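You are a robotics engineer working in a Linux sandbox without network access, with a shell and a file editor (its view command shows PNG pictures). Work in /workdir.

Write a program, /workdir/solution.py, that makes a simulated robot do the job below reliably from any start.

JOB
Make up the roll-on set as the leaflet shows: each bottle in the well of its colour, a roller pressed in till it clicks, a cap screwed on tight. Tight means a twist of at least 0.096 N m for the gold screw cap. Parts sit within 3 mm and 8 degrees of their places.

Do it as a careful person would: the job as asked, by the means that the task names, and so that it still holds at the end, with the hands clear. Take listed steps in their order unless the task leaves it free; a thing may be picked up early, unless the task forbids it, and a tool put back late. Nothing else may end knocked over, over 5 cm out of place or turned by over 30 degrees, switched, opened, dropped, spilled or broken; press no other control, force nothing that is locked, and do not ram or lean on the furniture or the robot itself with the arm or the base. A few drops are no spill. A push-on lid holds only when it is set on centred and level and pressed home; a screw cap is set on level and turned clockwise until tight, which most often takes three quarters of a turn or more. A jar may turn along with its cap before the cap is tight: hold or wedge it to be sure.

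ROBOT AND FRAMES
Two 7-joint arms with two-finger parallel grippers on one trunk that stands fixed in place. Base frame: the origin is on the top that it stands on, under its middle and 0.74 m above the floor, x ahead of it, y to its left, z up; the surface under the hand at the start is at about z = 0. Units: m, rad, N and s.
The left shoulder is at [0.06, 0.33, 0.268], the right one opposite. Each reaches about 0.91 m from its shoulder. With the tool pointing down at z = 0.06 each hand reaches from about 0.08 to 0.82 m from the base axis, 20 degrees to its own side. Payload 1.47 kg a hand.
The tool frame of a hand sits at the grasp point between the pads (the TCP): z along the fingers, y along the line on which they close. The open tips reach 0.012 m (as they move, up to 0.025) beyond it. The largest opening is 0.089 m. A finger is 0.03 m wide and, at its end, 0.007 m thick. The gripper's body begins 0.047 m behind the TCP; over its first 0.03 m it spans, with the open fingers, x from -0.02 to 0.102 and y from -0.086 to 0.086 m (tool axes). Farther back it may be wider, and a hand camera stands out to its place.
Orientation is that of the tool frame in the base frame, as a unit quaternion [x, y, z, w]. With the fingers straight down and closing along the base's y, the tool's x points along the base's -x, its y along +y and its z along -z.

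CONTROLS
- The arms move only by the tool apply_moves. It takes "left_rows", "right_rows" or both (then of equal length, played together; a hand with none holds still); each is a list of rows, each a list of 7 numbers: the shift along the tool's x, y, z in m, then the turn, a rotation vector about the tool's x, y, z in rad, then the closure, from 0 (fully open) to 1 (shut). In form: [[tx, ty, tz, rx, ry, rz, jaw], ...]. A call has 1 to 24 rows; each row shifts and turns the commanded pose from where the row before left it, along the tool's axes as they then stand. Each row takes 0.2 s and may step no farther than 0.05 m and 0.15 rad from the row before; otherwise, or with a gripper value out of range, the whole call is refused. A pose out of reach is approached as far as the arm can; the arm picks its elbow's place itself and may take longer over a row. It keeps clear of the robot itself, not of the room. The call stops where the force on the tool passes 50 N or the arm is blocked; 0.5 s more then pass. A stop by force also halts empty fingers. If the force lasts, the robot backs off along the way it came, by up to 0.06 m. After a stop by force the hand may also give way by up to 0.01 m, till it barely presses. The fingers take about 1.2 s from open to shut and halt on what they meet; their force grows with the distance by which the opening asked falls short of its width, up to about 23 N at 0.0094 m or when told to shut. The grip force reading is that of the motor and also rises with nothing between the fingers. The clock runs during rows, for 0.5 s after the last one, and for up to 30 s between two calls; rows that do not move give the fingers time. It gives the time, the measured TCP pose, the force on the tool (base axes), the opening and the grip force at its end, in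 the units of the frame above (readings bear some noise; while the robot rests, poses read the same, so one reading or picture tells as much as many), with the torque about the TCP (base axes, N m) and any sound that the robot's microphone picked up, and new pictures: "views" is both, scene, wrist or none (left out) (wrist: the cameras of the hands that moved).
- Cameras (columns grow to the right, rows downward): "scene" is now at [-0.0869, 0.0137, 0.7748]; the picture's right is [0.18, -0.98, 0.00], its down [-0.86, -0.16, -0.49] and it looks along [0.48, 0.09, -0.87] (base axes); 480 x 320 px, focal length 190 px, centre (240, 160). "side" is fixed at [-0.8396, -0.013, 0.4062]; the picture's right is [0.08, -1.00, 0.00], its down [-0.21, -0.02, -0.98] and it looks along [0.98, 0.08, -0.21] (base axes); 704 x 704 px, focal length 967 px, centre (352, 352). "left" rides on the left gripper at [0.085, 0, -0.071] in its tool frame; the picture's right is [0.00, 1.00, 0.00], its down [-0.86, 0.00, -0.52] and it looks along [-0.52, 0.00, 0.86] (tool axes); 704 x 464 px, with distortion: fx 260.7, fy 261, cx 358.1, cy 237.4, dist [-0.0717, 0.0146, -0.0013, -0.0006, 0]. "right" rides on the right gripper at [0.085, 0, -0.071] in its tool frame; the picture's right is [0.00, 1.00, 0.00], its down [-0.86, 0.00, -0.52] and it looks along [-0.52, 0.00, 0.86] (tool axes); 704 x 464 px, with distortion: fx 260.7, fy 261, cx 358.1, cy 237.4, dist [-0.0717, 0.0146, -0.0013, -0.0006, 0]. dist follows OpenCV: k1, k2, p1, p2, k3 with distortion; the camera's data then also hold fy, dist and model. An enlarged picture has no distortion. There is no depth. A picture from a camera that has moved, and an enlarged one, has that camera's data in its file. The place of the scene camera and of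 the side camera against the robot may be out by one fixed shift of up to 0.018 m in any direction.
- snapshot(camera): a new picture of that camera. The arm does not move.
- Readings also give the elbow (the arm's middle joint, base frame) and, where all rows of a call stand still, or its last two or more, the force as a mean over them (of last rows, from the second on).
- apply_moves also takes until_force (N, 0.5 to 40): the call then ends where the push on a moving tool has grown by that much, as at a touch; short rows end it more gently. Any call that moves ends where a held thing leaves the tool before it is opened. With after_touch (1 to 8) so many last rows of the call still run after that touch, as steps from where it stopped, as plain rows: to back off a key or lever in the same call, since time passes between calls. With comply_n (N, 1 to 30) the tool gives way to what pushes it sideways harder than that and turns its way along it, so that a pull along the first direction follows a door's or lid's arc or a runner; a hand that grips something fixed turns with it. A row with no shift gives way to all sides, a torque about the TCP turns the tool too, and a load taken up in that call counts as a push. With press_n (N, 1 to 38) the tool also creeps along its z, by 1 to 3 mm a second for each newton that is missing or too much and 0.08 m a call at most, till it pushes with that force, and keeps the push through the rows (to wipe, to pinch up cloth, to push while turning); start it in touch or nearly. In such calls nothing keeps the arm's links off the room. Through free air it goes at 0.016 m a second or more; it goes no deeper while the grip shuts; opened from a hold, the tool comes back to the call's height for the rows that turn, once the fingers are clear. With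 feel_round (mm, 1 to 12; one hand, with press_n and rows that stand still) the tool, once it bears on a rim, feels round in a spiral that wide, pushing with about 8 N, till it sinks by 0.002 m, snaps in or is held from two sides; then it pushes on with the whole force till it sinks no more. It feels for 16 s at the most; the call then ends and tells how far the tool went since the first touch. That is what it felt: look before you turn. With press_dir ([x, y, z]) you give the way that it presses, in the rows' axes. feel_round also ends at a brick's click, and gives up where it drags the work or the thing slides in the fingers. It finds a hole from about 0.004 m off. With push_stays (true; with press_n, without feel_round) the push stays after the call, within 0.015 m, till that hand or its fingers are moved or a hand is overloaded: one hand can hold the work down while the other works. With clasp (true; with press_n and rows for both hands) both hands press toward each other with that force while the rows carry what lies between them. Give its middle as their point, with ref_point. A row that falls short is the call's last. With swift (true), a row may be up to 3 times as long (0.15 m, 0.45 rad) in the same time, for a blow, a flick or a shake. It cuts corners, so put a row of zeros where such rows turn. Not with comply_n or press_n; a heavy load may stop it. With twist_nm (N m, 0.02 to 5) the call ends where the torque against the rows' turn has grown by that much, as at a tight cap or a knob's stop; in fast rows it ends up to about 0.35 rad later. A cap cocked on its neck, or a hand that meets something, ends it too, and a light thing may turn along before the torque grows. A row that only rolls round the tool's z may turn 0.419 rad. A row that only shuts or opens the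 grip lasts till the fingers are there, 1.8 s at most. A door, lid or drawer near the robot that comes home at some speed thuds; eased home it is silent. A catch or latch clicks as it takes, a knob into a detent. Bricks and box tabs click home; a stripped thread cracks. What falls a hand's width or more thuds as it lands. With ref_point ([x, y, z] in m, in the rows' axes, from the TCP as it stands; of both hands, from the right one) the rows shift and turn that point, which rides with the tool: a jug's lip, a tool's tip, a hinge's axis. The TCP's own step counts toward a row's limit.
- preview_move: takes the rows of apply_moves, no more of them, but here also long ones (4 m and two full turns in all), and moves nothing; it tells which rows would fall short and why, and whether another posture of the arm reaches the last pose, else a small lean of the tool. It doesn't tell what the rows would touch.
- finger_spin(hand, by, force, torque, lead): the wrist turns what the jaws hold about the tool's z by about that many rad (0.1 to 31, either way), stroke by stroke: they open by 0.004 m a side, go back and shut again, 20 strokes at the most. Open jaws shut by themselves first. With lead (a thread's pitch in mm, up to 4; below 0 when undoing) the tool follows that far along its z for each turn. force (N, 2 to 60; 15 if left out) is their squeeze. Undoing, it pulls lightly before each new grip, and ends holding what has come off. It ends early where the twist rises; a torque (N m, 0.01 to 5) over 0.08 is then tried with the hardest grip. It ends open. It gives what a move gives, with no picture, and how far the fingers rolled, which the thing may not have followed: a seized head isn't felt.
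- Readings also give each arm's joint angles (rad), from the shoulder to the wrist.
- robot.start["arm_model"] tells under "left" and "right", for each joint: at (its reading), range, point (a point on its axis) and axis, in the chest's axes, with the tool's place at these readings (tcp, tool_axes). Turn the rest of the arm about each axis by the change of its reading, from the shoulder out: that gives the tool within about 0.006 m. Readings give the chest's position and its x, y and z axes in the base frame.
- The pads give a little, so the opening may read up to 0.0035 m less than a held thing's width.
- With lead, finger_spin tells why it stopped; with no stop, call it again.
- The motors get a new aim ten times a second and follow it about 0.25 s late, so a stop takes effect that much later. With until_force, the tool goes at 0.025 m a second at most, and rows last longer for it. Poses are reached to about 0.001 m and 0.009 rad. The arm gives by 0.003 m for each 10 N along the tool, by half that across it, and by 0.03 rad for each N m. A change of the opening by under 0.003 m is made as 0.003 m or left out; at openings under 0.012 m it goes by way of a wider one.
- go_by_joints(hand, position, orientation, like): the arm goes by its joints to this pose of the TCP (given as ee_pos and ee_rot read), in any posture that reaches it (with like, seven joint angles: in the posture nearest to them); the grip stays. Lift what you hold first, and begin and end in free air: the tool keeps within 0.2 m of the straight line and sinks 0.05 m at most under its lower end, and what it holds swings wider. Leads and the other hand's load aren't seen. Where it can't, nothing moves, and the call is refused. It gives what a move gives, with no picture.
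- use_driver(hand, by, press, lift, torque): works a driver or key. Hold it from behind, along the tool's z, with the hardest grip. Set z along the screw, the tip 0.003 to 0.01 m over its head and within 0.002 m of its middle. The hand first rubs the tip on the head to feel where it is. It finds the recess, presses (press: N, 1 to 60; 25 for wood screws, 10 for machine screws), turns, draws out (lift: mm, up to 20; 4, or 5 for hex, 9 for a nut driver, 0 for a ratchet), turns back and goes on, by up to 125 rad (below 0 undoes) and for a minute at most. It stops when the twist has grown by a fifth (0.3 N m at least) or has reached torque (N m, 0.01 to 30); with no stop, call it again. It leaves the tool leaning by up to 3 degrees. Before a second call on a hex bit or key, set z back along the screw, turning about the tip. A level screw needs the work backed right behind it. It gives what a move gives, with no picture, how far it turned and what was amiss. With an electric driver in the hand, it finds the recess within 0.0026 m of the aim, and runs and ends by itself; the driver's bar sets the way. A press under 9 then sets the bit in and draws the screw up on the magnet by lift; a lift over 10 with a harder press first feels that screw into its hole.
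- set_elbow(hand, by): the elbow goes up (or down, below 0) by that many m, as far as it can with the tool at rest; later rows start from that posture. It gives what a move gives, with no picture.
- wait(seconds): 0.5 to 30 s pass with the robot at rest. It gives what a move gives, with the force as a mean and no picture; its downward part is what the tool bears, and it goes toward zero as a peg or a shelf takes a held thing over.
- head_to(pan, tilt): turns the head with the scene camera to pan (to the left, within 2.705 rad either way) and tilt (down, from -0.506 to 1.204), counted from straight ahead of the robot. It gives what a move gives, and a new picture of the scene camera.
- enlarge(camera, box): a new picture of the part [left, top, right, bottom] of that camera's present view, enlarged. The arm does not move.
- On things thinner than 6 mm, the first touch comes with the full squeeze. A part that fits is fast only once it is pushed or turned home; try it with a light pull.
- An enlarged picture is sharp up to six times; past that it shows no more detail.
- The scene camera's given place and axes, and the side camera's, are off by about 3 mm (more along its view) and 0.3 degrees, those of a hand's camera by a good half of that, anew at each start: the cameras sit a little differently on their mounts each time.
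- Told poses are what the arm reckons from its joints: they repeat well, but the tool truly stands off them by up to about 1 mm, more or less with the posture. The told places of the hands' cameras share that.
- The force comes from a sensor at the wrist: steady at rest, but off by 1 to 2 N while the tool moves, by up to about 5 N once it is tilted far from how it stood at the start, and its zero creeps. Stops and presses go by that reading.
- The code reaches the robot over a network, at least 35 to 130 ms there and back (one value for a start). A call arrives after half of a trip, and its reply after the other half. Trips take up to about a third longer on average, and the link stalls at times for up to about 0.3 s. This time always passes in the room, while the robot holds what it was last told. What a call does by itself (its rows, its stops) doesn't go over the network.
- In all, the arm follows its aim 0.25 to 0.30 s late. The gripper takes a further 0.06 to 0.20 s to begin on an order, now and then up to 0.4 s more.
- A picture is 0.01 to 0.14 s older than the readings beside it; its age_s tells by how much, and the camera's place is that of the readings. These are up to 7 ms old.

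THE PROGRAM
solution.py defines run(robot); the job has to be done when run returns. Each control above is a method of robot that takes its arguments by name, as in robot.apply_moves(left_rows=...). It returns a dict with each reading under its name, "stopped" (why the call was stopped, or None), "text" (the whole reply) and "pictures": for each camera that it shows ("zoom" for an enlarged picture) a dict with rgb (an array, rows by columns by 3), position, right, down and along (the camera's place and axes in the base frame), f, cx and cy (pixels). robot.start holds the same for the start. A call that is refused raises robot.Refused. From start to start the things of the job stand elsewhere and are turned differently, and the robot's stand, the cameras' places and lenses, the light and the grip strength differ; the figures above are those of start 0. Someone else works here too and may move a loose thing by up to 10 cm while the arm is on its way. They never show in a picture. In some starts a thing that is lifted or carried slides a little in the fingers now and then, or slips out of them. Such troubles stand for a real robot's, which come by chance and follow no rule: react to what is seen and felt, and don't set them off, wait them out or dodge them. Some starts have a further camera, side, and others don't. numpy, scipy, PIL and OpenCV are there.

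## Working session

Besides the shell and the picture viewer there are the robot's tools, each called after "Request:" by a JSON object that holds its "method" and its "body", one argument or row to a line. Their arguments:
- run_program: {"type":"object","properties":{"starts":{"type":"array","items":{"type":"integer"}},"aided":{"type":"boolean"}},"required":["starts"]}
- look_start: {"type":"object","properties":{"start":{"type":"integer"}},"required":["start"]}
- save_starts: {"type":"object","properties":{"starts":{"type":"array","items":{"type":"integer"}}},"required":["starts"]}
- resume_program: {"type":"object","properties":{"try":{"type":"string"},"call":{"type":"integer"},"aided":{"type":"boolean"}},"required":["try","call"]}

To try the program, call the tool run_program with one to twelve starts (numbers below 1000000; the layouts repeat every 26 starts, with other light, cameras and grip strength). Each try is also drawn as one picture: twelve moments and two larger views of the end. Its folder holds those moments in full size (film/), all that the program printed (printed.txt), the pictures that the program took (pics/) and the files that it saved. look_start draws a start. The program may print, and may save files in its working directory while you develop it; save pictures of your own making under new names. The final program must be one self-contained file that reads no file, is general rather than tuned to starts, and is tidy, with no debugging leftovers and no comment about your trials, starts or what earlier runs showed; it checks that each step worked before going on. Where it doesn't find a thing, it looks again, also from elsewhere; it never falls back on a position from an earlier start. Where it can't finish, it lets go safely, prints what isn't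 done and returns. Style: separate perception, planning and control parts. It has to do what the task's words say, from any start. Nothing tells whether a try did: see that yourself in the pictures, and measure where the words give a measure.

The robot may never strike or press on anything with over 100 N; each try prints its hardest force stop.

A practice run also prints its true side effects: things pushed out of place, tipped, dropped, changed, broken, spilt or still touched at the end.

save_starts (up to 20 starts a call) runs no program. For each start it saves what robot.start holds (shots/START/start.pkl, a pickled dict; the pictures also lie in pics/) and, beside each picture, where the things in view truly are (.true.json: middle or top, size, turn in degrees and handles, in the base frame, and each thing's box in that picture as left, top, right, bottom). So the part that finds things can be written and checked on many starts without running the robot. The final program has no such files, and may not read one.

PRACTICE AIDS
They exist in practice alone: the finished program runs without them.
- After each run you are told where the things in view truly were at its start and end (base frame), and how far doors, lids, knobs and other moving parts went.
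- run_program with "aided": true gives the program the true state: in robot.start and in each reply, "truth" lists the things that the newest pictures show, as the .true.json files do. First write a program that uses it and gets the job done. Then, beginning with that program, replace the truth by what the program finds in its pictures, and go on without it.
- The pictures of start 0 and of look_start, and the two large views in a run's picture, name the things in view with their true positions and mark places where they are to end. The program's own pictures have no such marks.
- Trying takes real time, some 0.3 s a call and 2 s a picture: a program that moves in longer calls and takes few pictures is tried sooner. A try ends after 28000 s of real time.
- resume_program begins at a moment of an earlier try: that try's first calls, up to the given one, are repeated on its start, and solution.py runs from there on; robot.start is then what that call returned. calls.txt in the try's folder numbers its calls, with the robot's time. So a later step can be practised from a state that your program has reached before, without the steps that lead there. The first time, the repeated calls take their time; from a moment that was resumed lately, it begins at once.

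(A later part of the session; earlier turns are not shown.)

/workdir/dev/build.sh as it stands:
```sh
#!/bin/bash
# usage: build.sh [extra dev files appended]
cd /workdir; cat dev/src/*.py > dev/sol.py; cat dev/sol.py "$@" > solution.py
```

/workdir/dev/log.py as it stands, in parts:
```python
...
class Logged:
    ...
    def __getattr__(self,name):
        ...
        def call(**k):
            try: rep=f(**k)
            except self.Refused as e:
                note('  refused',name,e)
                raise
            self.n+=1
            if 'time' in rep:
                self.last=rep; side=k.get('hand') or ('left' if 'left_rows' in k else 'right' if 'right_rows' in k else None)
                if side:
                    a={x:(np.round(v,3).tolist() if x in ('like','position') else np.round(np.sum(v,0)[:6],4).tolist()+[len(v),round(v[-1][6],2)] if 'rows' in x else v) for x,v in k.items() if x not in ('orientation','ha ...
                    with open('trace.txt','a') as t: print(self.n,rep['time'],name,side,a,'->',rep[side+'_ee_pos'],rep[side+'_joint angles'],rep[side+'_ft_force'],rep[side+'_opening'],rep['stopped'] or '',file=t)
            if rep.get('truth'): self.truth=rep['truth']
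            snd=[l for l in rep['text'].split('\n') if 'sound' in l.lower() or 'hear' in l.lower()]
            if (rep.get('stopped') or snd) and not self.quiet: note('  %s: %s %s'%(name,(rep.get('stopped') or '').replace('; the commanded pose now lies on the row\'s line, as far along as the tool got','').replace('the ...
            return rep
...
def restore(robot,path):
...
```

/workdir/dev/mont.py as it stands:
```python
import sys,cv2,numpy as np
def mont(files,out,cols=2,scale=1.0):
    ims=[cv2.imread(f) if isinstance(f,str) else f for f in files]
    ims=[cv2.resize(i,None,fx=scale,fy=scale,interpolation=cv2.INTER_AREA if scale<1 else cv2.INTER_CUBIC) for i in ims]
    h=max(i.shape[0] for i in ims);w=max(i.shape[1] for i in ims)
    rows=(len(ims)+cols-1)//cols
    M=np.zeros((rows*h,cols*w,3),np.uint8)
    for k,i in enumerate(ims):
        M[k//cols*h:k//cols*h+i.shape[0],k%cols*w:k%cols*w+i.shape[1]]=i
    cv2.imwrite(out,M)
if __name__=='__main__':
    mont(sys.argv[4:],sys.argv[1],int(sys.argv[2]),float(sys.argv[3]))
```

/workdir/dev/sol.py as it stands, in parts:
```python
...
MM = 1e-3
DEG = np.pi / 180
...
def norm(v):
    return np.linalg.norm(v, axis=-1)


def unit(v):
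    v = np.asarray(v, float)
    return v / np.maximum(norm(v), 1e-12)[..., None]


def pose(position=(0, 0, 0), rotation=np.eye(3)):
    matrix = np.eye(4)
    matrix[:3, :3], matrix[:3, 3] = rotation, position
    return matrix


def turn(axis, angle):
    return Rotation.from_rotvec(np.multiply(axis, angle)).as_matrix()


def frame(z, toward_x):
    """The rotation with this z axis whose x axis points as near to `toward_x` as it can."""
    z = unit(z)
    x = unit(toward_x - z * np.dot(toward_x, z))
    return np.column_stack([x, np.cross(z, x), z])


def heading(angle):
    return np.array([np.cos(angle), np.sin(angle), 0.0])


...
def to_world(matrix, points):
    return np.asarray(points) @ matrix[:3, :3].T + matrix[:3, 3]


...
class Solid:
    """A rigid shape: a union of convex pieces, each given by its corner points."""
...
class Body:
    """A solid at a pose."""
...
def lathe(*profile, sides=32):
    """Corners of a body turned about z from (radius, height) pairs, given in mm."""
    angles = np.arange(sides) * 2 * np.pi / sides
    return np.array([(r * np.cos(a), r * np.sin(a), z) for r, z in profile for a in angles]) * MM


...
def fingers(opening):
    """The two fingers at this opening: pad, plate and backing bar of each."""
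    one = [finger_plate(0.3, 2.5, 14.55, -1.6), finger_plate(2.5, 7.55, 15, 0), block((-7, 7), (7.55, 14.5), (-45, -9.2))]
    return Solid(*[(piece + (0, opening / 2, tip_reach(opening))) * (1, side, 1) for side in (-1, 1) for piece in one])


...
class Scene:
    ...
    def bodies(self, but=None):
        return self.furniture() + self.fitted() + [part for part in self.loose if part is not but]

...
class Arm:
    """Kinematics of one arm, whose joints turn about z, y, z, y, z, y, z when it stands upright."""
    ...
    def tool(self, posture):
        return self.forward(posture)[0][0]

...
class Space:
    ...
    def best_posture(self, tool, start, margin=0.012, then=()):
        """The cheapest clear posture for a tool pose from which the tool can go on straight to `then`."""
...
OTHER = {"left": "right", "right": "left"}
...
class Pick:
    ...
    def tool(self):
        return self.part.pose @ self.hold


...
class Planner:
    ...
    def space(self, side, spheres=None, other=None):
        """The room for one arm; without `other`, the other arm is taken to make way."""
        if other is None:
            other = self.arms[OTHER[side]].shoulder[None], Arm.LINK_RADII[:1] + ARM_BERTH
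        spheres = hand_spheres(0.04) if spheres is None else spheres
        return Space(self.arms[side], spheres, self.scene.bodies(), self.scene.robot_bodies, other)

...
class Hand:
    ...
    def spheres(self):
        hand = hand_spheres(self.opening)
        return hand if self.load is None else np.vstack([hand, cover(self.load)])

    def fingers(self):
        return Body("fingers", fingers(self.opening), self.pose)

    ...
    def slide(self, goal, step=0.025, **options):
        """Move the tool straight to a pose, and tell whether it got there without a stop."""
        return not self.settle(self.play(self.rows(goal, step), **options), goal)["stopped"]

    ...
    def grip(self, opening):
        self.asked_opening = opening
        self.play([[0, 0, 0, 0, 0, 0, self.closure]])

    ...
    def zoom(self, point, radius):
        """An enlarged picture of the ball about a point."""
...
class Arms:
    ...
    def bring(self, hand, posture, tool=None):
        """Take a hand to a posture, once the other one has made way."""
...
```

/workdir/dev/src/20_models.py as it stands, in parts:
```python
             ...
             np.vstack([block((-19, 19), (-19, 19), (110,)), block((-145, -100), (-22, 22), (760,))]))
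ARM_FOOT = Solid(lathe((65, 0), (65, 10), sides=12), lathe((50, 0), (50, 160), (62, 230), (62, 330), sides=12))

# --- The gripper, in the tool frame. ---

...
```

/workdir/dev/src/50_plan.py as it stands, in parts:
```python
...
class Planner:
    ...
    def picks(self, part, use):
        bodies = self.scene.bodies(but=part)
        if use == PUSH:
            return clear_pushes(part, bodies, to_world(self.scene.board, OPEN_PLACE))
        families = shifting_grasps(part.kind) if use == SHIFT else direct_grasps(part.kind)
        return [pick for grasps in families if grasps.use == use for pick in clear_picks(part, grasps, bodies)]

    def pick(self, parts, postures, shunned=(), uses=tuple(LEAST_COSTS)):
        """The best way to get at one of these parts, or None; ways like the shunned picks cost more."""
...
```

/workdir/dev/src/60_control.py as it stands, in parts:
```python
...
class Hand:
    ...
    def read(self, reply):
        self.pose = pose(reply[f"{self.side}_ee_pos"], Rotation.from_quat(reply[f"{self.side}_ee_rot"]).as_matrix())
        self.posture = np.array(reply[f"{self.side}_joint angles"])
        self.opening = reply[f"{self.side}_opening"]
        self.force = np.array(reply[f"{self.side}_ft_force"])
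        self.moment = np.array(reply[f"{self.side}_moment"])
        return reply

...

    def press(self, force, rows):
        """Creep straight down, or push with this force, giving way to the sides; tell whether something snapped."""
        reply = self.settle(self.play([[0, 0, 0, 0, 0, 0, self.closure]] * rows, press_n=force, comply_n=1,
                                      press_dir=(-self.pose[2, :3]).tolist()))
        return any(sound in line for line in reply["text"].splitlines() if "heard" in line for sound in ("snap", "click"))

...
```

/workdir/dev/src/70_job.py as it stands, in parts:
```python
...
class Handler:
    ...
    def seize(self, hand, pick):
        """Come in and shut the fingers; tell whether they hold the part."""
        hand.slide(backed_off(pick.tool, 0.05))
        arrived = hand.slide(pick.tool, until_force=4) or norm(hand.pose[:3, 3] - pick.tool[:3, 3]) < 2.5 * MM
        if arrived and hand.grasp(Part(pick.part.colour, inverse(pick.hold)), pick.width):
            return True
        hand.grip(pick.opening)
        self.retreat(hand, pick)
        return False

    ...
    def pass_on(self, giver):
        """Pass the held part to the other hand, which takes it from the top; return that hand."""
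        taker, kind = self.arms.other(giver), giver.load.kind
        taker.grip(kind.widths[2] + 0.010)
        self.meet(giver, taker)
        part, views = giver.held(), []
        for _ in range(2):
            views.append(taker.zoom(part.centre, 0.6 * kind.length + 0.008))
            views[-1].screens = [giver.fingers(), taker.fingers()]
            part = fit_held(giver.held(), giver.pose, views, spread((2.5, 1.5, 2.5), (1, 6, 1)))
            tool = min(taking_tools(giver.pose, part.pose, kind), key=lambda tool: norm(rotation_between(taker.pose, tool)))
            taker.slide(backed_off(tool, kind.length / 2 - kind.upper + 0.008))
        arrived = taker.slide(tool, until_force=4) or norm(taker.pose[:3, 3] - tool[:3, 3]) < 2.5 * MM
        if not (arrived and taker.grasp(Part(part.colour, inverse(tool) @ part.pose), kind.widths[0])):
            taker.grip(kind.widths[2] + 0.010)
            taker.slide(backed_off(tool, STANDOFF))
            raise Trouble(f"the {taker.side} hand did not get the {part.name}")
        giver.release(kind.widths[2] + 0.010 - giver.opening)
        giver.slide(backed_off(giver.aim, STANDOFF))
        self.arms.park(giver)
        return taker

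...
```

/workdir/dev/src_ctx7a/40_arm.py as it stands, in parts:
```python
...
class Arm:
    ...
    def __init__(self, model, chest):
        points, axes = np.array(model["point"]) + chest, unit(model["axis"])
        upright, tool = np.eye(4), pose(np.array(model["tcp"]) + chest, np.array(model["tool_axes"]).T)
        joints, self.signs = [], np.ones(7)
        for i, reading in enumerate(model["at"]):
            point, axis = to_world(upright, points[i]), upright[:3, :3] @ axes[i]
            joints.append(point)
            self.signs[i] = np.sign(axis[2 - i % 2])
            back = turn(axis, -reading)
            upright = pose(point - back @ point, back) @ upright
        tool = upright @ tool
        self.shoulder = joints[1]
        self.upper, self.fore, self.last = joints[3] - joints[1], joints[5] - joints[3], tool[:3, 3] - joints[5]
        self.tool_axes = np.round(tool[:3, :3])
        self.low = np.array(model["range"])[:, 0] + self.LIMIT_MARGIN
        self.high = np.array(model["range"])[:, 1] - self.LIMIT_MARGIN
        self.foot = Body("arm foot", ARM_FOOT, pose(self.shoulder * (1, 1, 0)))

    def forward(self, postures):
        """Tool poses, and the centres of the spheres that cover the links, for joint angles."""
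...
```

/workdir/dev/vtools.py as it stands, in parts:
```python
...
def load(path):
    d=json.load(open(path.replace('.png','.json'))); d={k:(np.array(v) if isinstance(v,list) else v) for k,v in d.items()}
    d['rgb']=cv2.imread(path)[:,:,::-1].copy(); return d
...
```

```bash
cd /workdir/dev; cat > t40.py <<'EOF'
import glob,re,ast,pickle,numpy as np
from sol import *
np.set_printoptions(precision=3,suppress=True,linewidth=220)
st0=pickle.load(open('/workdir/shots/0/start.pkl','rb'))
A={s:Arm(st0['arm_model'][s],np.array(st0['chest position'])) for s in OTHER}
rows=[]
for f in sorted(glob.glob('/workdir/runs/03[4-9]*/trace.txt')):
    last={}
    for l in open(f):
        m=re.match(r'(\d+) (\S+) (\S+) (\S+) (\{.*\}) -> (\[.*?\]) (\[.*?\]) (\[.*?\]) (\S+) ?(.*)',l)
        if not m: continue
        n,t,name,side,a,p,q,F,op,st=m.groups(); a=ast.literal_eval(a); p=np.array(eval(p)); q=np.array(eval(q))
        if name=='apply_moves' and side in last and 'press_n' not in a and not st:
            r=np.array(a[side+'_rows']); want=np.linalg.norm(r[:3]); got=np.linalg.norm(p-last[side])
            d=np.hypot(p[0]-0.06,p[1]+0.33); dm=np.hypot(*p[:2])
            if want>0.005 and (d<0.14 or dm<0.11): rows.append((f.split('/')[3],n,side,want-got,p,q,float(op),d,dm))
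        last[side]=p
pickle.dump(rows,open('near.pkl','wb'))
for run,n,side,short,p,q,op,d,dm in sorted(rows,key=lambda r:(r[7]<0.14,r[7] if r[7]<0.14 else r[8])):
    T=A[side].tool(q); axis=np.array([0.06,-0.33,0]) if d<0.14 else np.zeros(3)
    toward=unit((axis-p)*(1,1,0))@T[:3,:3]
    pts=to_world(T,[(0,0,z) for z in (0.025,0,-0.047,-0.08,-0.12,-0.16)])
    print(run[4:],n,side[0],'short %4.0f'%(short*1e3),'foot' if d<0.14 else 'mast','z %.0f'%(p[2]*1e3),(norm((pts-axis)[:,:2])*1e3).round().astype(int),'dir in tool',toward.round(2),'op %.0f q4 %.2f'%(op*1e3,q[3]))
EOF
python3 t40.py | cut -c1-150
```

```text
start68 465 l short   -0 mast z 30 [ 66  73  85  93 104 114] dir in tool [-0.96  0.1   0.26] op 44 q4 2.81
start42 588 l short    0 mast z 30 [ 67  74  86  94 105 115] dir in tool [-0.96  0.09  0.26] op 44 q4 2.80
start16 59 l short    0 mast z 30 [ 68  75  87  95 106 116] dir in tool [-0.96  0.07  0.26] op 44 q4 2.81
start46 484 l short   -1 mast z 36 [ 67  76  91 103 116 130] dir in tool [-0.93 -0.13  0.34] op 0 q4 2.40
start20 61 l short   -0 mast z 36 [ 67  75  91 103 116 130] dir in tool [-0.93 -0.13  0.34] op 0 q4 2.40
start72 301 l short   -1 mast z 36 [ 67  76  92 103 117 131] dir in tool [-0.93 -0.12  0.34] op 0 q4 2.40
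start72 372 r short   -0 mast z 36 [ 67  81 108 127 150 172] dir in tool [0.81 0.15 0.57] op 0 q4 2.76
start72 325 r short   -0 mast z 36 [ 72  80  96 107 120 134] dir in tool [-0.89 -0.33  0.32] op 0 q4 2.87
start68 464 l short   -0 mast z 79 [ 80  86  98 107 117 127] dir in tool [-0.96  0.08  0.26] op 44 q4 2.79
start72 349 l short    0 mast z 37 [ 71  85 112 131 153 176] dir in tool [0.79 0.24 0.56] op 0 q4 2.33
start42 587 l short   -0 mast z 78 [ 80  87  99 108 118 128] dir in tool [-0.96  0.07  0.26] op 44 q4 2.79
start16 58 l short   -0 mast z 78 [ 81  87 100 108 119 129] dir in tool [-0.96  0.05  0.26] op 44 q4 2.80
start20 99 r short    0 mast z 32 [ 80  87 101 111 123 135] dir in tool [ 0.18 -0.94  0.29] op 22 q4 2.57
start46 483 l short    1 mast z 74 [ 80  89 105 116 130 143] dir in tool [-0.93 -0.11  0.34] op 0 q4 2.35
start20 60 l short    1 mast z 74 [ 80  89 105 116 130 144] dir in tool [-0.93 -0.11  0.34] op 0 q4 2.35
start72 300 l short    1 mast z 74 [ 81  90 106 117 131 145] dir in tool [-0.93 -0.1   0.34] op 0 q4 2.35
start68 467 l short    0 mast z 108 [ 86  93 105 113 123 134] dir in tool [-0.96  0.08  0.26] op 32 q4 2.77
start46 512 r short    0 mast z 32 [ 86  93 107 117 129 141] dir in tool [ 0.24 -0.92  0.3 ] op 22 q4 2.53
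start72 324 r short    0 mast z 74 [ 86  94 110 121 134 147] dir in tool [-0.9  -0.29  0.33] op 0 q4 2.87
start42 590 l short    0 mast z 107 [ 88  95 107 115 125 136] dir in tool [-0.96  0.06  0.26] op 32 q4 2.77
start16 61 l short   -0 mast z 107 [ 89  95 108 116 127 137] dir in tool [-0.96  0.05  0.26] op 32 q4 2.77
start72 404 r short    0 mast z 32 [ 91  96 107 115 125 136] dir in tool [-0.21 -0.95  0.22] op 22 q4 2.75
start20 98 r short   -0 mast z 79 [ 95 102 116 126 138 150] dir in tool [ 0.24 -0.93  0.29] op 22 q4 2.54
start29 530 l short    0 mast z 40 [ 97 102 113 120 129 138] dir in tool [-0.79  0.58  0.21] op 38 q4 2.27
start72 371 r short   -0 mast z 69 [ 89 103 130 149 171 194] dir in tool [0.81 0.13 0.57] op 0 q4 2.76
start72 303 l short    1 mast z 111 [ 95 103 119 131 144 158] dir in tool [-0.94 -0.02  0.34] op 0 q4 2.31
start35 518 r short   -0 mast z 40 [103 106 112 117 123 130] dir in tool [0.45 0.89 0.12] op 44 q4 2.64
start72 327 r short   -1 mast z 112 [ 97 106 121 133 146 160] dir in tool [-0.92 -0.2   0.33] op 0 q4 2.82
start63 537 l short    1 mast z 42 [101 107 117 125 134 144] dir in tool [0.55 0.81 0.22] op 39 q4 2.30
start37 386 l short    0 mast z 41 [101 107 117 125 134 143] dir in tool [0.54 0.81 0.22] op 39 q4 2.30
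start46 511 r short   -0 mast z 79 [100 107 122 132 144 156] dir in tool [ 0.29 -0.91  0.3 ] op 22 q4 2.50
start72 403 r short   -1 mast z 79 [103 109 120 129 140 151] dir in tool [-0.11 -0.96  0.24] op 22 q4 2.79
start72 348 l short    1 mast z 69 [ 94 108 135 154 177 200] dir in tool [0.8  0.19 0.57] op 0 q4 2.28
start47 1451 r short   -1 mast z 49 [109 109 109 109 108 108] dir in tool [-0.79  0.61 -0.  ] op 38 q4 2.97
start47 1450 r short    0 mast z 100 [110 110 109 109 109 109] dir in tool [-0.79  0.61 -0.  ] op 38 q4 2.93
start47 1453 r short    0 mast z 129 [110 110 109 109 109 109] dir in tool [-0.79  0.61 -0.  ] op 26 q4 2.88
start72 889 r short    6 foot z 54 [ 79  93 120 138 161 184] dir in tool [-0.8   0.18  0.57] op 0 q4 3.02
start72 676 r short   63 foot z 55 [ 79  93 120 139 162 185] dir in tool [-0.81  0.16  0.57] op 0 q4 3.02
start72 890 r short   65 foot z 54 [ 79  93 120 139 161 184] dir in tool [-0.81  0.18  0.57] op 0 q4 3.02
start72 675 r short    8 foot z 55 [ 79  93 120 139 162 184] dir in tool [-0.8   0.18  0.57] op 0 q4 3.02
start72 753 l short   23 foot z 68 [ 80  94 121 140 163 185] dir in tool [-0.81  0.14  0.57] op 0 q4 1.92
start72 754 l short   65 foot z 68 [ 79  94 120 139 162 185] dir in tool [-0.81  0.14  0.57] op 0 q4 1.92
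start72 830 l short   10 foot z 50 [ 79  97 131 155 184 213] dir in tool [ 0.68 -0.15  0.72] op 0 q4 2.28
start72 831 l short   64 foot z 50 [ 78  96 130 154 184 213] dir in tool [ 0.68 -0.14  0.72] op 0 q4 2.28
start72 752 l short    0 foot z 82 [ 90 104 131 150 173 196] dir in tool [-0.81  0.13  0.57] op 0 q4 1.95
start72 638 r short   77 foot z 79 [ 90 104 130 149 172 195] dir in tool [-0.8  -0.23  0.56] op 0 q4 2.97
start72 695 r short   41 foot z 74 [ 92 104 127 144 164 183] dir in tool [-0.86  0.15  0.49] op 44 q4 2.65
start72 637 r short   28 foot z 79 [ 91 105 131 150 172 195] dir in tool [-0.79 -0.26  0.56] op 0 q4 2.97
start72 910 r short   42 foot z 76 [ 92 105 128 144 164 184] dir in tool [-0.86  0.14  0.5 ] op 44 q4 2.65
start72 508 r short   14 foot z 52 [ 95 107 130 147 166 186] dir in tool [-0.84  0.23  0.49] op 44 q4 3.04
start72 850 r short   23 foot z 64 [ 89 107 141 165 195 224] dir in tool [-0.68 -0.06  0.73] op 0 q4 2.81
start72 604 l short   31 foot z 66 [ 89 107 140 163 191 219] dir in tool [-0.7   0.12  0.7 ] op 44 q4 2.11
start46 658 r short   14 foot z 51 [ 94 107 130 146 166 186] dir in tool [-0.84  0.22  0.49] op 44 q4 3.05
start72 730 r short   24 foot z 64 [ 90 108 142 166 195 225] dir in tool [0.68 0.05 0.73] op 0 q4 2.81
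start72 794 l short   32 foot z 67 [ 90 108 141 164 192 221] dir in tool [-0.7   0.13  0.7 ] op 44 q4 2.11
start72 694 r short   -1 foot z 82 [ 96 108 131 148 168 188] dir in tool [-0.86  0.14  0.5 ] op 44 q4 2.64
start72 909 r short    0 foot z 83 [ 96 109 132 149 169 189] dir in tool [-0.86  0.14  0.5 ] op 44 q4 2.63
start72 775 l short   22 foot z 63 [ 90 109 143 167 197 226] dir in tool [0.68 0.07 0.73] op 0 q4 1.97
start72 870 l short   29 foot z 74 [ 91 109 144 168 197 226] dir in tool [-0.68 -0.04  0.73] op 0 q4 1.99
start72 656 l short   30 foot z 74 [ 92 111 145 169 198 228] dir in tool [-0.68 -0.08  0.73] op 0 q4 1.98
start72 888 r short   -1 foot z 82 [ 98 112 139 157 180 203] dir in tool [-0.81  0.14  0.57] op 0 q4 2.94
start72 636 r short    1 foot z 89 [ 97 111 138 156 179 202] dir in tool [-0.79 -0.24  0.56] op 0 q4 2.93
start72 674 r short   -0 foot z 82 [ 97 112 138 157 180 203] dir in tool [-0.81  0.14  0.57] op 0 q4 2.94
start41 632 r short   -0 foot z 48 [100 113 138 156 177 200] dir in tool [-0.73  0.46  0.51] op 0 q4 2.98
start67 549 r short   -0 foot z 48 [101 114 139 157 180 202] dir in tool [-0.75  0.39  0.53] op 0 q4 2.97
start1 197 r short    0 foot z 32 [107 115 129 139 151 163] dir in tool [ 0.79 -0.54  0.3 ] op 22 q4 2.78
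start72 543 r short    0 foot z 49 [104 116 140 158 179 201] dir in tool [-0.71  0.5   0.5 ] op 0 q4 2.97
start72 655 l short   -0 foot z 81 [ 99 117 152 176 205 234] dir in tool [-0.68 -0.07  0.73] op 0 q4 1.99
start72 869 l short    1 foot z 82 [100 118 153 177 206 235] dir in tool [-0.68 -0.05  0.73] op 0 q4 2.01
start72 829 l short    0 foot z 70 [100 118 152 176 205 234] dir in tool [ 0.68 -0.13  0.73] op 0 q4 2.37
start72 729 r short    0 foot z 75 [102 120 154 178 208 237] dir in tool [0.68 0.05 0.73] op 0 q4 2.76
start72 603 l short    0 foot z 79 [102 120 153 176 204 232] dir in tool [-0.71  0.1   0.7 ] op 44 q4 2.15
start72 849 r short    0 foot z 75 [102 120 155 179 208 237] dir in tool [-0.68 -0.06  0.73] op 0 q4 2.77
start72 793 l short   -0 foot z 79 [103 120 154 177 205 234] dir in tool [-0.7   0.11  0.71] op 44 q4 2.15
start72 774 l short   -1 foot z 75 [103 122 156 181 210 239] dir in tool [0.68 0.07 0.73] op 0 q4 2.00
start72 913 r short   -0 foot z 109 [111 123 147 163 183 203] dir in tool [-0.86  0.13  0.49] op 44 q4 2.58
start27 230 r short   -0 foot z 31 [114 123 141 154 170 186] dir in tool [-0.77  0.51  0.37] op 31 q4 3.08
start72 698 r short   -1 foot z 110 [111 123 147 163 183 203] dir in tool [-0.86  0.13  0.49] op 44 q4 2.58
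start72 507 r short    1 foot z 83 [112 125 148 164 184 204] dir in tool [-0.85  0.19  0.49] op 44 q4 2.96
start72 851 r short    0 foot z 63 [109 124 155 177 205 233] dir in tool [-0.59  0.51  0.63] op 0 q4 2.79
start72 750 l short   -1 foot z 114 [110 124 151 170 192 215] dir in tool [-0.81  0.16  0.56] op 0 q4 2.00
start46 657 r short    0 foot z 83 [112 125 148 164 184 204] dir in tool [-0.85  0.19  0.49] op 44 q4 2.96
start72 731 r short    1 foot z 64 [110 126 156 178 206 234] dir in tool [ 0.59 -0.51  0.63] op 0 q4 2.75
start72 657 l short    0 foot z 74 [110 126 157 179 207 235] dir in tool [-0.6   0.49  0.64] op 0 q4 2.20
start72 776 l short    1 foot z 63 [110 126 157 179 207 235] dir in tool [ 0.59 -0.49  0.64] op 0 q4 2.19
start72 871 l short    1 foot z 74 [112 127 158 180 208 236] dir in tool [-0.59  0.51  0.63] op 0 q4 2.21
start1 196 r short   -0 foot z 80 [122 129 143 153 166 178] dir in tool [ 0.77 -0.57  0.3 ] op 22 q4 2.72
start72 544 r short   -0 foot z 49 [120 130 152 169 189 210] dir in tool [-0.63  0.64  0.45] op 0 q4 2.95
start41 631 r short    0 foot z 82 [121 134 160 178 200 222] dir in tool [-0.75  0.39  0.53] op 0 q4 2.88
start67 548 r short    0 foot z 81 [122 136 162 180 202 225] dir in tool [-0.77  0.33  0.54] op 0 q4 2.87
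start72 542 r short   -0 foot z 82 [123 136 161 179 201 223] dir in tool [-0.74  0.43  0.52] op 0 q4 2.88
start72 511 r short    0 foot z 108 [126 138 161 178 197 217] dir in tool [-0.85  0.17  0.49] op 44 q4 2.88
start72 677 r short   -0 foot z 121 [124 138 165 184 207 230] dir in tool [-0.81  0.13  0.57] op 0 q4 2.81
start72 891 r short   -0 foot z 120 [125 139 166 184 207 230] dir in tool [-0.81  0.14  0.57] op 0 q4 2.81
start46 660 r short   -0 foot z 109 [127 139 162 179 198 218] dir in tool [-0.85  0.18  0.49] op 32 q4 2.88
start67 690 r short   -0 foot z 46 [129 139 158 172 188 205] dir in tool [-0.29  0.87  0.41] op 0 q4 3.02
start1 199 r short   -0 foot z 108 [131 139 153 163 175 188] dir in tool [ 0.75 -0.58  0.3 ] op 12 q4 2.67
start67 636 r short    0 foot z 40 [131 139 154 165 178 191] dir in tool [-0.88 -0.36  0.32] op 0 q4 3.09
```

```bash
cd /workdir/dev; cat > e12.py <<'EOF'
def run(robot):
    R,hands,scene,P,arms,S,H=restore(robot,'039_start72/ckpt_503')
    h=hands['right']; foot=np.array([0.06,-0.33,0])
    for op,lean,roll in ((0,35,0),(0,35,90),(0.044,35,0),(0,15,0)):
        h.grip(op)
        for b in (10,30,45,60,75,90,110):
            w=heading(b*DEG); z=-np.cos(lean*DEG)*Z-np.sin(lean*DEG)*w
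            rot=frame(z,w)@turn(Z,roll*DEG)
            start=pose(foot+0.135*w+0.14*Z,rot); low=pose(foot+0.125*w+0.085*Z,rot)
            q,_=P.space('right',h.spheres()).best_posture(start,h.posture,0.002,then=[low])
            if q is None: print('no posture',op,lean,roll,b); continue
            try: arms.bring(h,q,start)
            except Trouble as e: print('no way',op,lean,roll,b); continue
            h.slide(low); h.slide(pose(foot+0.085*w+0.085*Z,rot),step=0.006,until_force=4)
            c=to_world(h.pose,fingers(op).corners)-foot; i=norm(c[:,:2]).argmin()
            print(op,lean,roll,b,'tcp',((h.pose[:3,3]-foot)*1e3).round(1),'%.1f'%(norm((h.pose[:3,3]-foot)[:2])*1e3),'corner',(c[i]*1e3).round(1),'%.1f'%(norm(c[i,:2])*1e3),'q4 %.2f'%h.posture[3],R.last['stopped'])
            h.slide(start)
EOF
./build.sh dev/log.py dev/e12.py
```

```text
(no output)
```

Request:
{"method": "resume_program", "body": {
  "try": "039_start72",
  "call": 503
}}

```text
start 72: the program ran to its end; ended at 1034 s after 65 calls; force stops 0; side effects: none; picture: runs/041_start72/film.png
truly, at the start (base frame, m): purple roll-on bottle middle [0.293, -0.117, 0.033], turned 43.0 degrees; blue roll-on bottle middle [0.482, 0.262, 0.042], turned -133.0 degrees; green roll-on bottle middle [0.122, -0.187, 0.042], turned 34.0 degrees; red roll-on bottle middle [0.294, -0.167, 0.014], turned 55.0 degrees; roller ball insert middle [0.452, 0.029, 0.008], turned -9.0 degrees; roller ball insert middle [0.285, 0.152, 0.009], turned 22.0 degrees; roller ball insert middle [0.141, -0.078, 0.024], turned -135.0 degrees; gold screw cap middle [0.251, 0.267, 0.013], turned -37.0 degrees; gold screw cap middle [0.522, 0.391, 0.013], turned -117.0 degrees; gold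 screw cap middle [0.061, -0.196, 0.022], turned 8.0 degrees; gold screw cap middle [0.107, -0.253, 0.022], turned 134.0 degrees; marble oil stand middle [0.304, 0.028, 0.024], turned -135.0 degrees; roll-on board middle [0.304, 0.028, 0.011], turned -135.0 degrees; roll-on set leaflet middle [0.541, -0.086, 0.133], turned -141.0 degrees
truly, at the end (base frame, m): purple roll-on bottle middle [0.372, 0.096, 0.052], turned 135.0 degrees; blue roll-on bottle middle [0.327, 0.051, 0.052], turned -135.0 degrees; green roll-on bottle middle [0.282, 0.006, 0.052], turned -47.0 degrees; red roll-on bottle middle [0.236, -0.04, 0.052], turned 133.0 degrees; roller ball insert middle [0.282, 0.006, 0.088], turned 57.0 degrees; roller ball insert middle [0.327, 0.051, 0.088], turned 169.0 degrees; roller ball insert middle [0.236, -0.04, 0.088], turned -120.0 degrees; gold screw cap middle [0.282, 0.006, 0.09], turned -169.0 degrees; gold screw cap middle [0.236, -0.04, 0.09], turned -9.0 degrees; gold screw cap middle [0.061, -0.196, 0.022], turned 8.0 degrees; gold screw cap middle [0.107, -0.253, 0.022], turned 134.0 degrees; marble oil stand middle [0.304, 0.028, 0.024], turned -135.0 degrees; roll-on board middle [0.304, 0.028, 0.011], turned -135.0 degrees
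0 35 0 10 tcp [107.2  18.7  84.7] 108.8 corner [82.9 11.9 73.3] 83.8 q4 2.94 None
0 35 0 30 tcp [92.4 53.3 85.1] 106.7 corner [71.9 38.6 73.6] 81.6 q4 2.95 None
0 35 0 45 tcp [73.6 74.3 84.9] 104.6 corner [57.6 54.7 73.5] 79.5 q4 2.95 None
0 35 0 60 tcp [50.6 87.8 84.8] 101.3 corner [40.2 64.8 73.4] 76.3 q4 2.96 None
0 35 0 75 tcp [25.  93.1 84.9] 96.4 corner [20.9 68.3 73.4] 71.4 q4 2.98 None
no posture 0 35 0 90
no posture 0 35 0 110
0 35 90 10 tcp [101.6  18.   84.8] 103.2 corner [82.3  7.5 80.4] 82.7 q4 2.96 None
0 35 90 30 tcp [86.9 50.3 84.9] 100.4 corner [72.4 33.9 80.4] 79.9 q4 2.97 None
0 35 90 45 tcp [69.  68.7 85.2] 97.4 corner [59.2 49.1 80.8] 76.9 q4 2.98 None
0 35 90 60 tcp [46.7 81.7 84.8] 94.1 corner [42.4 60.2 80.4] 73.6 q4 2.99 None
0 35 90 75 tcp [23.2 86.9 84.8] 89.9 corner [11.1 68.6 80.4] 69.5 q4 3.00 None
no posture 0 35 90 90
no posture 0 35 90 110
0.044 35 0 10 tcp [104.1  18.2  85.1] 105.7 corner [75.5 37.9 74.4] 84.5 q4 2.95 None
0.044 35 0 30 tcp [90.5 52.5 85.1] 104.6 corner [81.4 19.  74.4] 83.6 q4 2.96 None
0.044 35 0 45 tcp [73.1 72.7 84.9] 103.1 corner [38.4 72.7 74.2] 82.2 q4 2.96 None
0.044 35 0 60 tcp [50.4 86.7 84.6] 100.3 corner [16.9 77.7 73.8] 79.5 q4 2.97 None
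0.044 35 0 75 tcp [24.6 93.1 85. ] 96.3 corner [41.9 63.  74.2] 75.7 q4 2.98 None
no posture 0.044 35 0 90
no posture 0.044 35 0 110
no posture 0 15 0 10
no posture 0 15 0 30
no posture 0 15 0 45
no posture 0 15 0 60
no posture 0 15 0 75
no posture 0 15 0 90
no posture 0 15 0 110
```

```bash
cd /workdir/dev; python3 - <<'EOF'
import re
def sub(f,a,b):
    s=open(f).read(); assert s.count(a)==1,(f,a,s.count(a)); open(f,'w').write(s.replace(a,b))
sub('src/20_models.py','''(62, 330), sides=12))
''','''(62, 330), sides=12))
ARM_GUARD = Solid(lathe((69, 0), (69, 160), sides=24) + 0.016 * X)  # the robot keeps its hands out of this
''')
sub('src/40_arm.py','''        self.foot = Body("arm foot", ARM_FOOT, pose(self.shoulder * (1, 1, 0)))
''','''        self.foot = Body("arm foot", ARM_FOOT, pose(self.shoulder * (1, 1, 0)))
        self.guard = Body("arm guard", ARM_GUARD, self.foot.pose)
''')
sub('src/50_plan.py','''        bodies = self.scene.bodies(but=part)
        if use''','''        bodies = self.scene.bodies(but=part) + [arm.guard for arm in self.arms.values()]
        if use''')
sub('src/60_control.py','''    def press(self, force, rows):''','''    def come_to(self, goal):
        """Move the tool to a pose with a light touch, and tell whether it got there."""
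        self.slide(goal, until_force=4)
        return norm(self.pose[:3, 3] - goal[:3, 3]) < 2.5 * MM

    def press(self, force, rows):''')
sub('src/70_job.py','''        arrived = hand.slide(pick.tool, until_force=4) or norm(hand.pose[:3, 3] - pick.tool[:3, 3]) < 2.5 * MM
        if arrived and hand.grasp''','''        if hand.come_to(pick.tool) and hand.grasp''')
sub('src/70_job.py','''        arrived = taker.slide(tool, until_force=4) or norm(taker.pose[:3, 3] - tool[:3, 3]) < 2.5 * MM
        if not (arrived and taker.grasp''','''        if not (taker.come_to(tool) and taker.grasp''')
EOF
./build.sh; cd ..; dev/ev.sh 039_start73 200 | sed -n '/#292/,/#915/p' | grep -v "HEAD\|refused" | cut -c1-190
```

```text
#292 t469 r786 STEP press_roller purple
#292 t469 r789  pick pale roller right push [0.4   0.009 0.009] tilt 70 flat 0 cost 10.3 open 0 pitch 70 lean 0 back 0.08 [-0.048 -0.028  0.   ]
#308 t491 r822 surveyed
#363 t534 r940 surveyed
#363 t534 r940   NOT AS THOUGHT gone
#378 t574 r989 surveyed
#378 t574 r990  pick pale roller left push [0.4   0.008 0.008] tilt 68 flat 0 cost 10.5 open 0 pitch 68 lean 0 back 0.08 [-0.052 -0.03   0.   ]
#395 t604 r1037 surveyed
#449 t644 r1140 surveyed
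#449 t644 r1140   NOT AS THOUGHT gone
#461 t678 r1177 surveyed
#461 t678 r1180  pick pale roller right push [0.399 0.008 0.008] tilt 69 flat 0 cost 11.0 open 0 pitch 69 lean 0 back 0.08 [0.018 0.018 0.   ]
#478 t704 r1215 surveyed
#529 t746 r1317 surveyed
#529 t746 r1317   NOT AS THOUGHT gone
#540 t780 r1356 surveyed
#540 t780 r1359  pick pale roller right push [0.4   0.008 0.007] tilt 69 flat 0 cost 11.2 open 0 pitch 66 lean 20 back 0.08 [0.018 0.018 0.   ]
#558 t813 r1400 surveyed
#558 t813 r1403  pick pale roller left push [0.407 0.017 0.009] tilt 100 flat 1 cost 11.1 open 0 pitch 90 lean 20 back 0.08 [-0.043 -0.025  0.   ]
#578 t852 r1452 surveyed
#578 t852 r1454  pick pale roller right push [0.406 0.017 0.009] tilt 100 flat 1 cost 11.1 open 0 pitch 90 lean 20 back 0.08 [-0.043 -0.025  0.   ]
#598 t888 r1502 surveyed
#598 t888 r1504  pick pale roller left push [0.402 0.011 0.007] tilt 67 flat 0 cost 14.8 open 0 pitch 67 lean 0 back 0.08 [0.018 0.018 0.   ]
#613 t923 r1544 surveyed
#652 t963 r1617 surveyed
#652 t963 r1617   NOT AS THOUGHT flipped
#652 t963 r1619  pick pale roller left push [0.402 0.011 0.009] tilt 69 flat 0 cost 11.5 open 0 pitch 63 lean 20 back 0.08 [0.018 0.018 0.   ]
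#671 t999 r1662 surveyed
#671 t999 r1664  pick pale roller left push [0.407 0.017 0.009] tilt 100 flat 1 cost 12.0 open 0 pitch 79 lean 25 back 0.08 [-0.048 -0.028  0.   ]
#692 t1033 r1709 surveyed
#692 t1033 r1712  pick pale roller left push [0.407 0.018 0.009] tilt 100 flat 1 cost 12.0 open 0 pitch 55 lean 47 back 0.08 [-0.039  0.01   0.   ]
#730 t1083 r1786 surveyed
#730 t1083 r1786 STEP press_roller purple
#730 t1083 r1789  pick pale roller right push [0.407 0.017 0.009] tilt 100 flat 1 cost 11.7 open 0 pitch 76 lean 25 back 0.08 [0.025 0.043 0.   ]
#750 t1120 r1837 surveyed
#750 t1120 r1839  pick pale roller left push [0.408 0.019 0.009] tilt 100 flat 1 cost 11.8 open 0 pitch 76 lean 25 back 0.08 [0.025 0.043 0.   ]
#771 t1158 r1891 surveyed
#771 t1158 r1894  pick pale roller right push [0.414 0.032 0.009] tilt 100 flat 1 cost 10.6 open 0 pitch 79 lean 25 back 0.08 [0.   0.04 0.  ]
#793 t1198 r1951 surveyed
#793 t1198 r1955  pick pale roller left push [0.415 0.034 0.009] tilt 100 flat 1 cost 10.0 open 0 pitch 120 lean 20 back 0.08 [-0.018  0.018  0.   ]
#815 t1238 r2010 surveyed
#815 t1238 r2013  pick pale roller right push [0.415 0.034 0.009] tilt 100 flat 1 cost 10.2 open 0 pitch 120 lean 20 back 0.08 [-0.018  0.018  0.   ]
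#836 t1273 r2056 surveyed
#836 t1273 r2060  pick pale roller left push [0.415 0.034 0.009] tilt 100 flat 1 cost 10.2 open 0 pitch 120 lean 20 back 0.08 [-0.018  0.018  0.   ]
#858 t1313 r2112 surveyed
#858 t1313 r2116  pick pale roller right push [0.415 0.034 0.009] tilt 100 flat 1 cost 10.4 open 0 pitch 120 lean 20 back 0.08 [-0.018  0.018  0.   ]
#879 t1350 r2164 surveyed
#879 t1350 r2164  pick pale roller left pass [0.406 0.045 0.009] tilt 100 flat 1 cost 1.4 open 27 pitch 90 lean 10 back 0.08 
#915 t1414 r2258 STEP screw_cap red
```

```bash
cd /workdir; awk '($1>=540 && $1<=560)||($1>=561&&$1<=567)||($1>=772&&$1<=800)' runs/039_start73/trace.txt | grep apply_moves | sed -E "s/\[[-0-9., ]{40,}\] (\[[^]]*\] [0-9.]+)/\1/; s/the force on the tool changed by as much as was asked/FORCE/; s/; the commanded.*//" | cut -c1-220; sed -n '1,200p' dev/t24.py; ls runs/039_start73 | head -40; ls runs/039_start73/pics | wc -l
```

```text
541 784.8 apply_moves right {'right_rows': [0.0, 0.0, 0.0, 0.0, 0.0, 0.0, 1, 1.0]} -> [0.2686, -0.0076, 0.3204] [0.1, 0.7, -0.6] 0.0 
544 787.4 apply_moves right {'right_rows': [0.0006, -0.003, 0.0382, -0.0285, 0.0111, -0.0099, 2, 1.0]} -> [0.3687, 0.0067, 0.0742] [1.4, 0.9, 0.3] 0.0 
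545 789.6 apply_moves right {'right_rows': [-0.0, 0.0, 0.04, 0.0, 0.0, 0.0, 2, 1.0], 'until_force': 3} -> [0.3779, -0.0045, 0.0362] [1.2, 1.2, 0.2] 0.0 
546 792.7 apply_moves right {'right_rows': [0.0003, -0.025, -0.0007, 0.0, 0.0, 0.0, 13, 1.0], 'until_force': 5} -> [0.3923, 0.0102, 0.0376] [1.3, 0.7, 0.1] 0.0 stopped in row 12 (right hand): FORCE
547 794.1 apply_moves right {'right_rows': [-0.0, 0.003, -0.0799, 0.0, 0.0, 0.0, 4, 1.0]} -> [0.3717, 0.0294, 0.1122] [1.2, 1.0, -0.4] 0.0 
548 795.7 apply_moves right {'right_rows': [0.0, 0.0, 0.0, 0.0, 0.0, 0.0, 1, 0.55]} -> [0.3718, 0.0295, 0.1122] [1.1, 0.8, -0.2] 0.04 
559 817.2 apply_moves left {'left_rows': [0.0, 0.0, 0.0, 0.0, 0.0, 0.0, 1, 1.0]} -> [0.495, 0.2186, 0.32] [0.2, -0.1, 0.1] 0.0 
563 826.5 apply_moves left {'left_rows': [0.0005, -0.0009, 0.0402, -0.0002, -0.0002, 0.0011, 2, 1.0]} -> [0.4108, 0.0419, 0.0781] [0.3, 0.0, -0.1] 0.0 
564 828.6 apply_moves left {'left_rows': [0.0, -0.0, 0.04, 0.0, 0.0, 0.0, 2, 1.0], 'until_force': 3} -> [0.4167, 0.0297, 0.0415] [-0.6, 0.4, 0.9] 0.0 
565 831.2 apply_moves left {'left_rows': [0.0002, 0.05, 0.0002, 0.0, 0.0, 0.0, 24, 1.0], 'until_force': 5} -> [0.4031, 0.0226, 0.0409] [0.3, 0.0, 0.6] 0.0 stopped in row 10 (left hand): FORCE
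566 833.4 apply_moves left {'left_rows': [-0.0, -0.003, -0.08, 0.0, 0.0, 0.0, 4, 1.0]} -> [0.3923, 0.0463, 0.1159] [0.6, 0.0, -0.4] 0.0 
567 835.0 apply_moves left {'left_rows': [0.0, 0.0, 0.0, 0.0, 0.0, 0.0, 1, 0.55]} -> [0.3923, 0.0462, 0.1158] [0.4, 0.1, -0.3] 0.04 
772 1164.0 apply_moves right {'right_rows': [0.0, 0.0, 0.0, 0.0, 0.0, 0.0, 1, 1.0]} -> [0.2697, -0.0066, 0.3201] [0.4, 0.7, -0.5] 0.0 
776 1171.6 apply_moves right {'right_rows': [0.0005, 0.0009, 0.0404, -0.0001, -0.0014, 0.0027, 2, 1.0]} -> [0.4049, 0.0341, 0.0751] [0.0, 0.7, 0.4] 0.0 
777 1173.8 apply_moves right {'right_rows': [0.0, -0.0, 0.04, 0.0, 0.0, 0.0, 2, 1.0], 'until_force': 3} -> [0.404, 0.0176, 0.0395] [-0.6, 1.5, 0.6] 0.0 
778 1176.2 apply_moves right {'right_rows': [-0.0001, -0.0362, -0.0169, 0.0, 0.0, 0.0, 20, 1.0], 'until_force': 5} -> [0.4045, 0.0307, 0.0391] [-0.1, 0.5, 0.5] 0.0 stopped in row 9 (right hand): FORCE
779 1177.6 apply_moves right {'right_rows': [0.0, 0.0027, -0.0787, 0.0, 0.0, 0.0, 4, 1.0]} -> [0.4047, 0.0615, 0.1111] [0.2, 0.9, 0.2] 0.0 
780 1179.2 apply_moves right {'right_rows': [0.0, 0.0, 0.0, 0.0, 0.0, 0.0, 1, 0.55]} -> [0.4045, 0.0613, 0.1112] [0.3, 0.8, 0.6] 0.04 
794 1203.7 apply_moves left {'left_rows': [0.0, 0.0, 0.0, 0.0, 0.0, 0.0, 1, 1.0]} -> [0.4963, 0.2197, 0.3196] [0.1, 0.5, -0.7] 0.0 
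798 1212.5 apply_moves left {'left_rows': [0.0001, -0.0009, 0.0399, -0.002, -0.0014, -0.0045, 2, 1.0]} -> [0.4182, 0.0164, 0.0783] [0.1, 0.0, -0.3] 0.0 
799 1214.5 apply_moves left {'left_rows': [0.0, 0.0, 0.04, 0.0, 0.0, 0.0, 2, 1.0], 'until_force': 3} -> [0.4234, 0.0235, 0.0541] [0.4, 0.7, -0.6] 0.0 stopped in row 2 (left hand): FORCE
800 1215.3 apply_moves left {'left_rows': [-0.0003, 0.0, -0.0008, 0.0, 0.0, 0.0, 1, 1.0]} -> [0.4235, 0.022, 0.0552] [0.3, 0.4, -0.5] 0.0 
from data import *
import time,multiprocessing
W=pickle.load(open('worlds.pkl','rb'))
def world(n):
    w=W[n]; st=pickle.load(open(f'/workdir/shots/{n}/start.pkl','rb'))
    arms={s:Arm(st['arm_model'][s],np.array(st['chest position'])) for s in OTHER}
    sc=Scene(arms.values(),w['pan']); sc.board,sc.wells=w['board'],w['wells']; sc.leaflet=Body('leaflet',LEAFLET,w['leaflet'])
    sc.loose=[Part(*p) for p in w['parts']]
    return sc,Planner(arms,sc)
def one(n):
    sc,P=world(n); out=[]; parks={s:list(P.parks(s)) for s in OTHER}; post={s:parks[s][0] for s in OTHER}; line='%2d parks %s '%(n,[len(p) for p in parks.values()]); tm=0
    for col in list(OIL_COLOURS)+['pale']*4+['gold']*4:
        parts=[p for p in sc.loose if p.colour==col]
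        if not parts: continue
        t0=time.time(); pk=P.pick(parts,post); tm=max(tm,time.time()-t0)
        if pk is None: out.append('   NONE %s %s'%(col,[(p.centre.round(3).tolist(),round(angle_between(p.axis,Z)/DEG)) for p in parts])); sc.loose.remove(parts[0]); continue
        g=pk; pitch=angle_between(g.hold[:3,2],-Z)/DEG; load=Part(col,inverse(g.hold))
        line+=' %s%s%.1f'%(pk.side[0],{PUSH:'U'}.get(g.use,g.use[0].upper())+('+' if pk.back>HOVER else ''),pk.cost)
        if (g.use==SHIFT and pk.cost>5.3) or g.use!=SHIFT and pk.cost>4: out.append('   %s %s at %s tilt %.0f pitch %.0f lean %.0f width %.0f open %.0f cost %.1f x%+.0f %s'%(g.use,col,pk.part.centre.round(3),angle_between(pk.part.axis,Z)/DEG,pitch,angle_between(pk.tool[:3,2],-Z)/DEG,g.width*1e3,pk.opening*1e3,pk.cost,load.axis[0],pk.shove.round(3)[:2] if pk.use==PUSH else ''))
        if g.use==PASS and 0:
            t0=time.time(); m=next(P.meetings_for(pk.side,load,{**post,pk.side:pk.posture}),None); m=m and m[1:]; tm=max(tm,time.time()-t0)
            if m is None: out.append('   NO MEETING %s %s pitch %.0f x %+.1f'%(col,pk.side,pitch,load.axis[0]))
            elif len(sys.argv)>1: out.append('   meet %s %s %s %s'%(pk.side,P.arms[pk.side].tool(m[0])[:3,3].round(2),m[0].round(1),m[1].round(1)))
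        sc.loose.remove(pk.part)
        if col in OIL_COLOURS: sc.stacks[col]=1
    return [line+' t%.1f'%tm]+out
if __name__=='__main__':
    for out in multiprocessing.Pool(2).imap(one,[int(a) for a in sys.argv[1:]] or range(26)): print('\n'.join(out))
calls.txt
ckpt_100.pkl
ckpt_1014.pkl
ckpt_116.pkl
ckpt_146.pkl
ckpt_179.pkl
ckpt_212.pkl
ckpt_292.pkl
ckpt_54.pkl
ckpt_70.pkl
ckpt_730.pkl
ckpt_915.pkl
ckpt_952.pkl
ckpt_990.pkl
events.txt
film
film.png
held.pkl
pics
printed.txt
solution.py
trace.txt
936
```

Request:
{"method": "look_start", "body": {
  "start": 73
}}

```text
time: 0.0
left_ee_pos: [0.3434, 0.3102, 0.3524]
left_ee_rot: [0.0, 1.0, -0.001, 0.0]
left_ft_force: [0.0, 0.0, 0.0]
left_moment: [0.0, 0.0, 0.0]
left_opening: 0.0888
left_grasp_force: 0.0
left_joint angles: [0.888, -0.799, -0.504, 2.238, -0.354, 1.634, -2.644]
left_elbow: [-0.0331, 0.484, 0.505]
right_ee_pos: [0.3848, -0.0737, 0.3302]
right_ee_rot: [0.0, 1.0, 0.0, 0.0]
right_ft_force: [0.0, 0.0, 0.0]
right_moment: [0.0, 0.0, 0.0]
right_opening: 0.0888
right_grasp_force: 0.1
right_joint angles: [0.735, -0.222, -0.059, 1.983, -0.014, 1.381, -2.461]
right_elbow: [0.0519, -0.341, 0.5652]
chest position: [0.0001, -0.0001, 0.268]
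chest axes: [[1.0, 0.0, 0.0], [0.0, 1.0, 0.0], [0.0, 0.0, 1.0]]
head pan, tilt: [0.059, 1.189]
pictures: runs/042_start73/pics/000_scene.png, runs/042_start73/pics/000_right.png, runs/042_start73/pics/000_left.png, runs/042_start73/pics/000_side.png
```

```bash
cd /workdir; ls runs/039_start73/pics/*.png | sed -n '1,2000p' | xargs -n1 basename | tr '\n' ' ' | cut -c1-100; grep -n "enlarge" runs/039_start73/calls.txt | awk 'NR<400' | sed -n '1,3p'; python3 - <<'EOF'
import glob,json,numpy as np
# list zooms looking at the roller's place from close
for f in sorted(glob.glob('/workdir/runs/039_start73/pics/*zoom.json')):
    d=json.load(open(f)); d=d.get('camera',d)
    p=np.array(d['position']); 
    if np.linalg.norm(p-(0.405,0.015,0.01))<0.24: print(f[-13:-5],end=' ')
EOF
```

```text
000_left.png 000_right.png 000_scene.png 000_side.png 002_left.png 005_left.png 006_zoom.png 007_lef
5:5 8.0 s enlarge
9:9 10.7 s enlarge
13:13 13.0 s enlarge
199_zoom 200_zoom 237_zoom 238_zoom 253_zoom 277_zoom 301_zoom 340_zoom 430_zoom 515_zoom 597_zoom 616_zoom 637_zoom 658_zoom 713_zoom 732_zoom 754_zoom 794_zoom 814_zoom 836_zoom 859_zoom 880_zoom 903_zoom 924_zoom 947_zoom 
```

```bash
cd /workdir/dev; P=../runs/039_start73/pics; python3 mont.py /tmp/m.png 4 0.55 $P/{253,277,301,340,597,616,637,658,754,814,836,880}_zoom.png
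```

```text
(no output)
```

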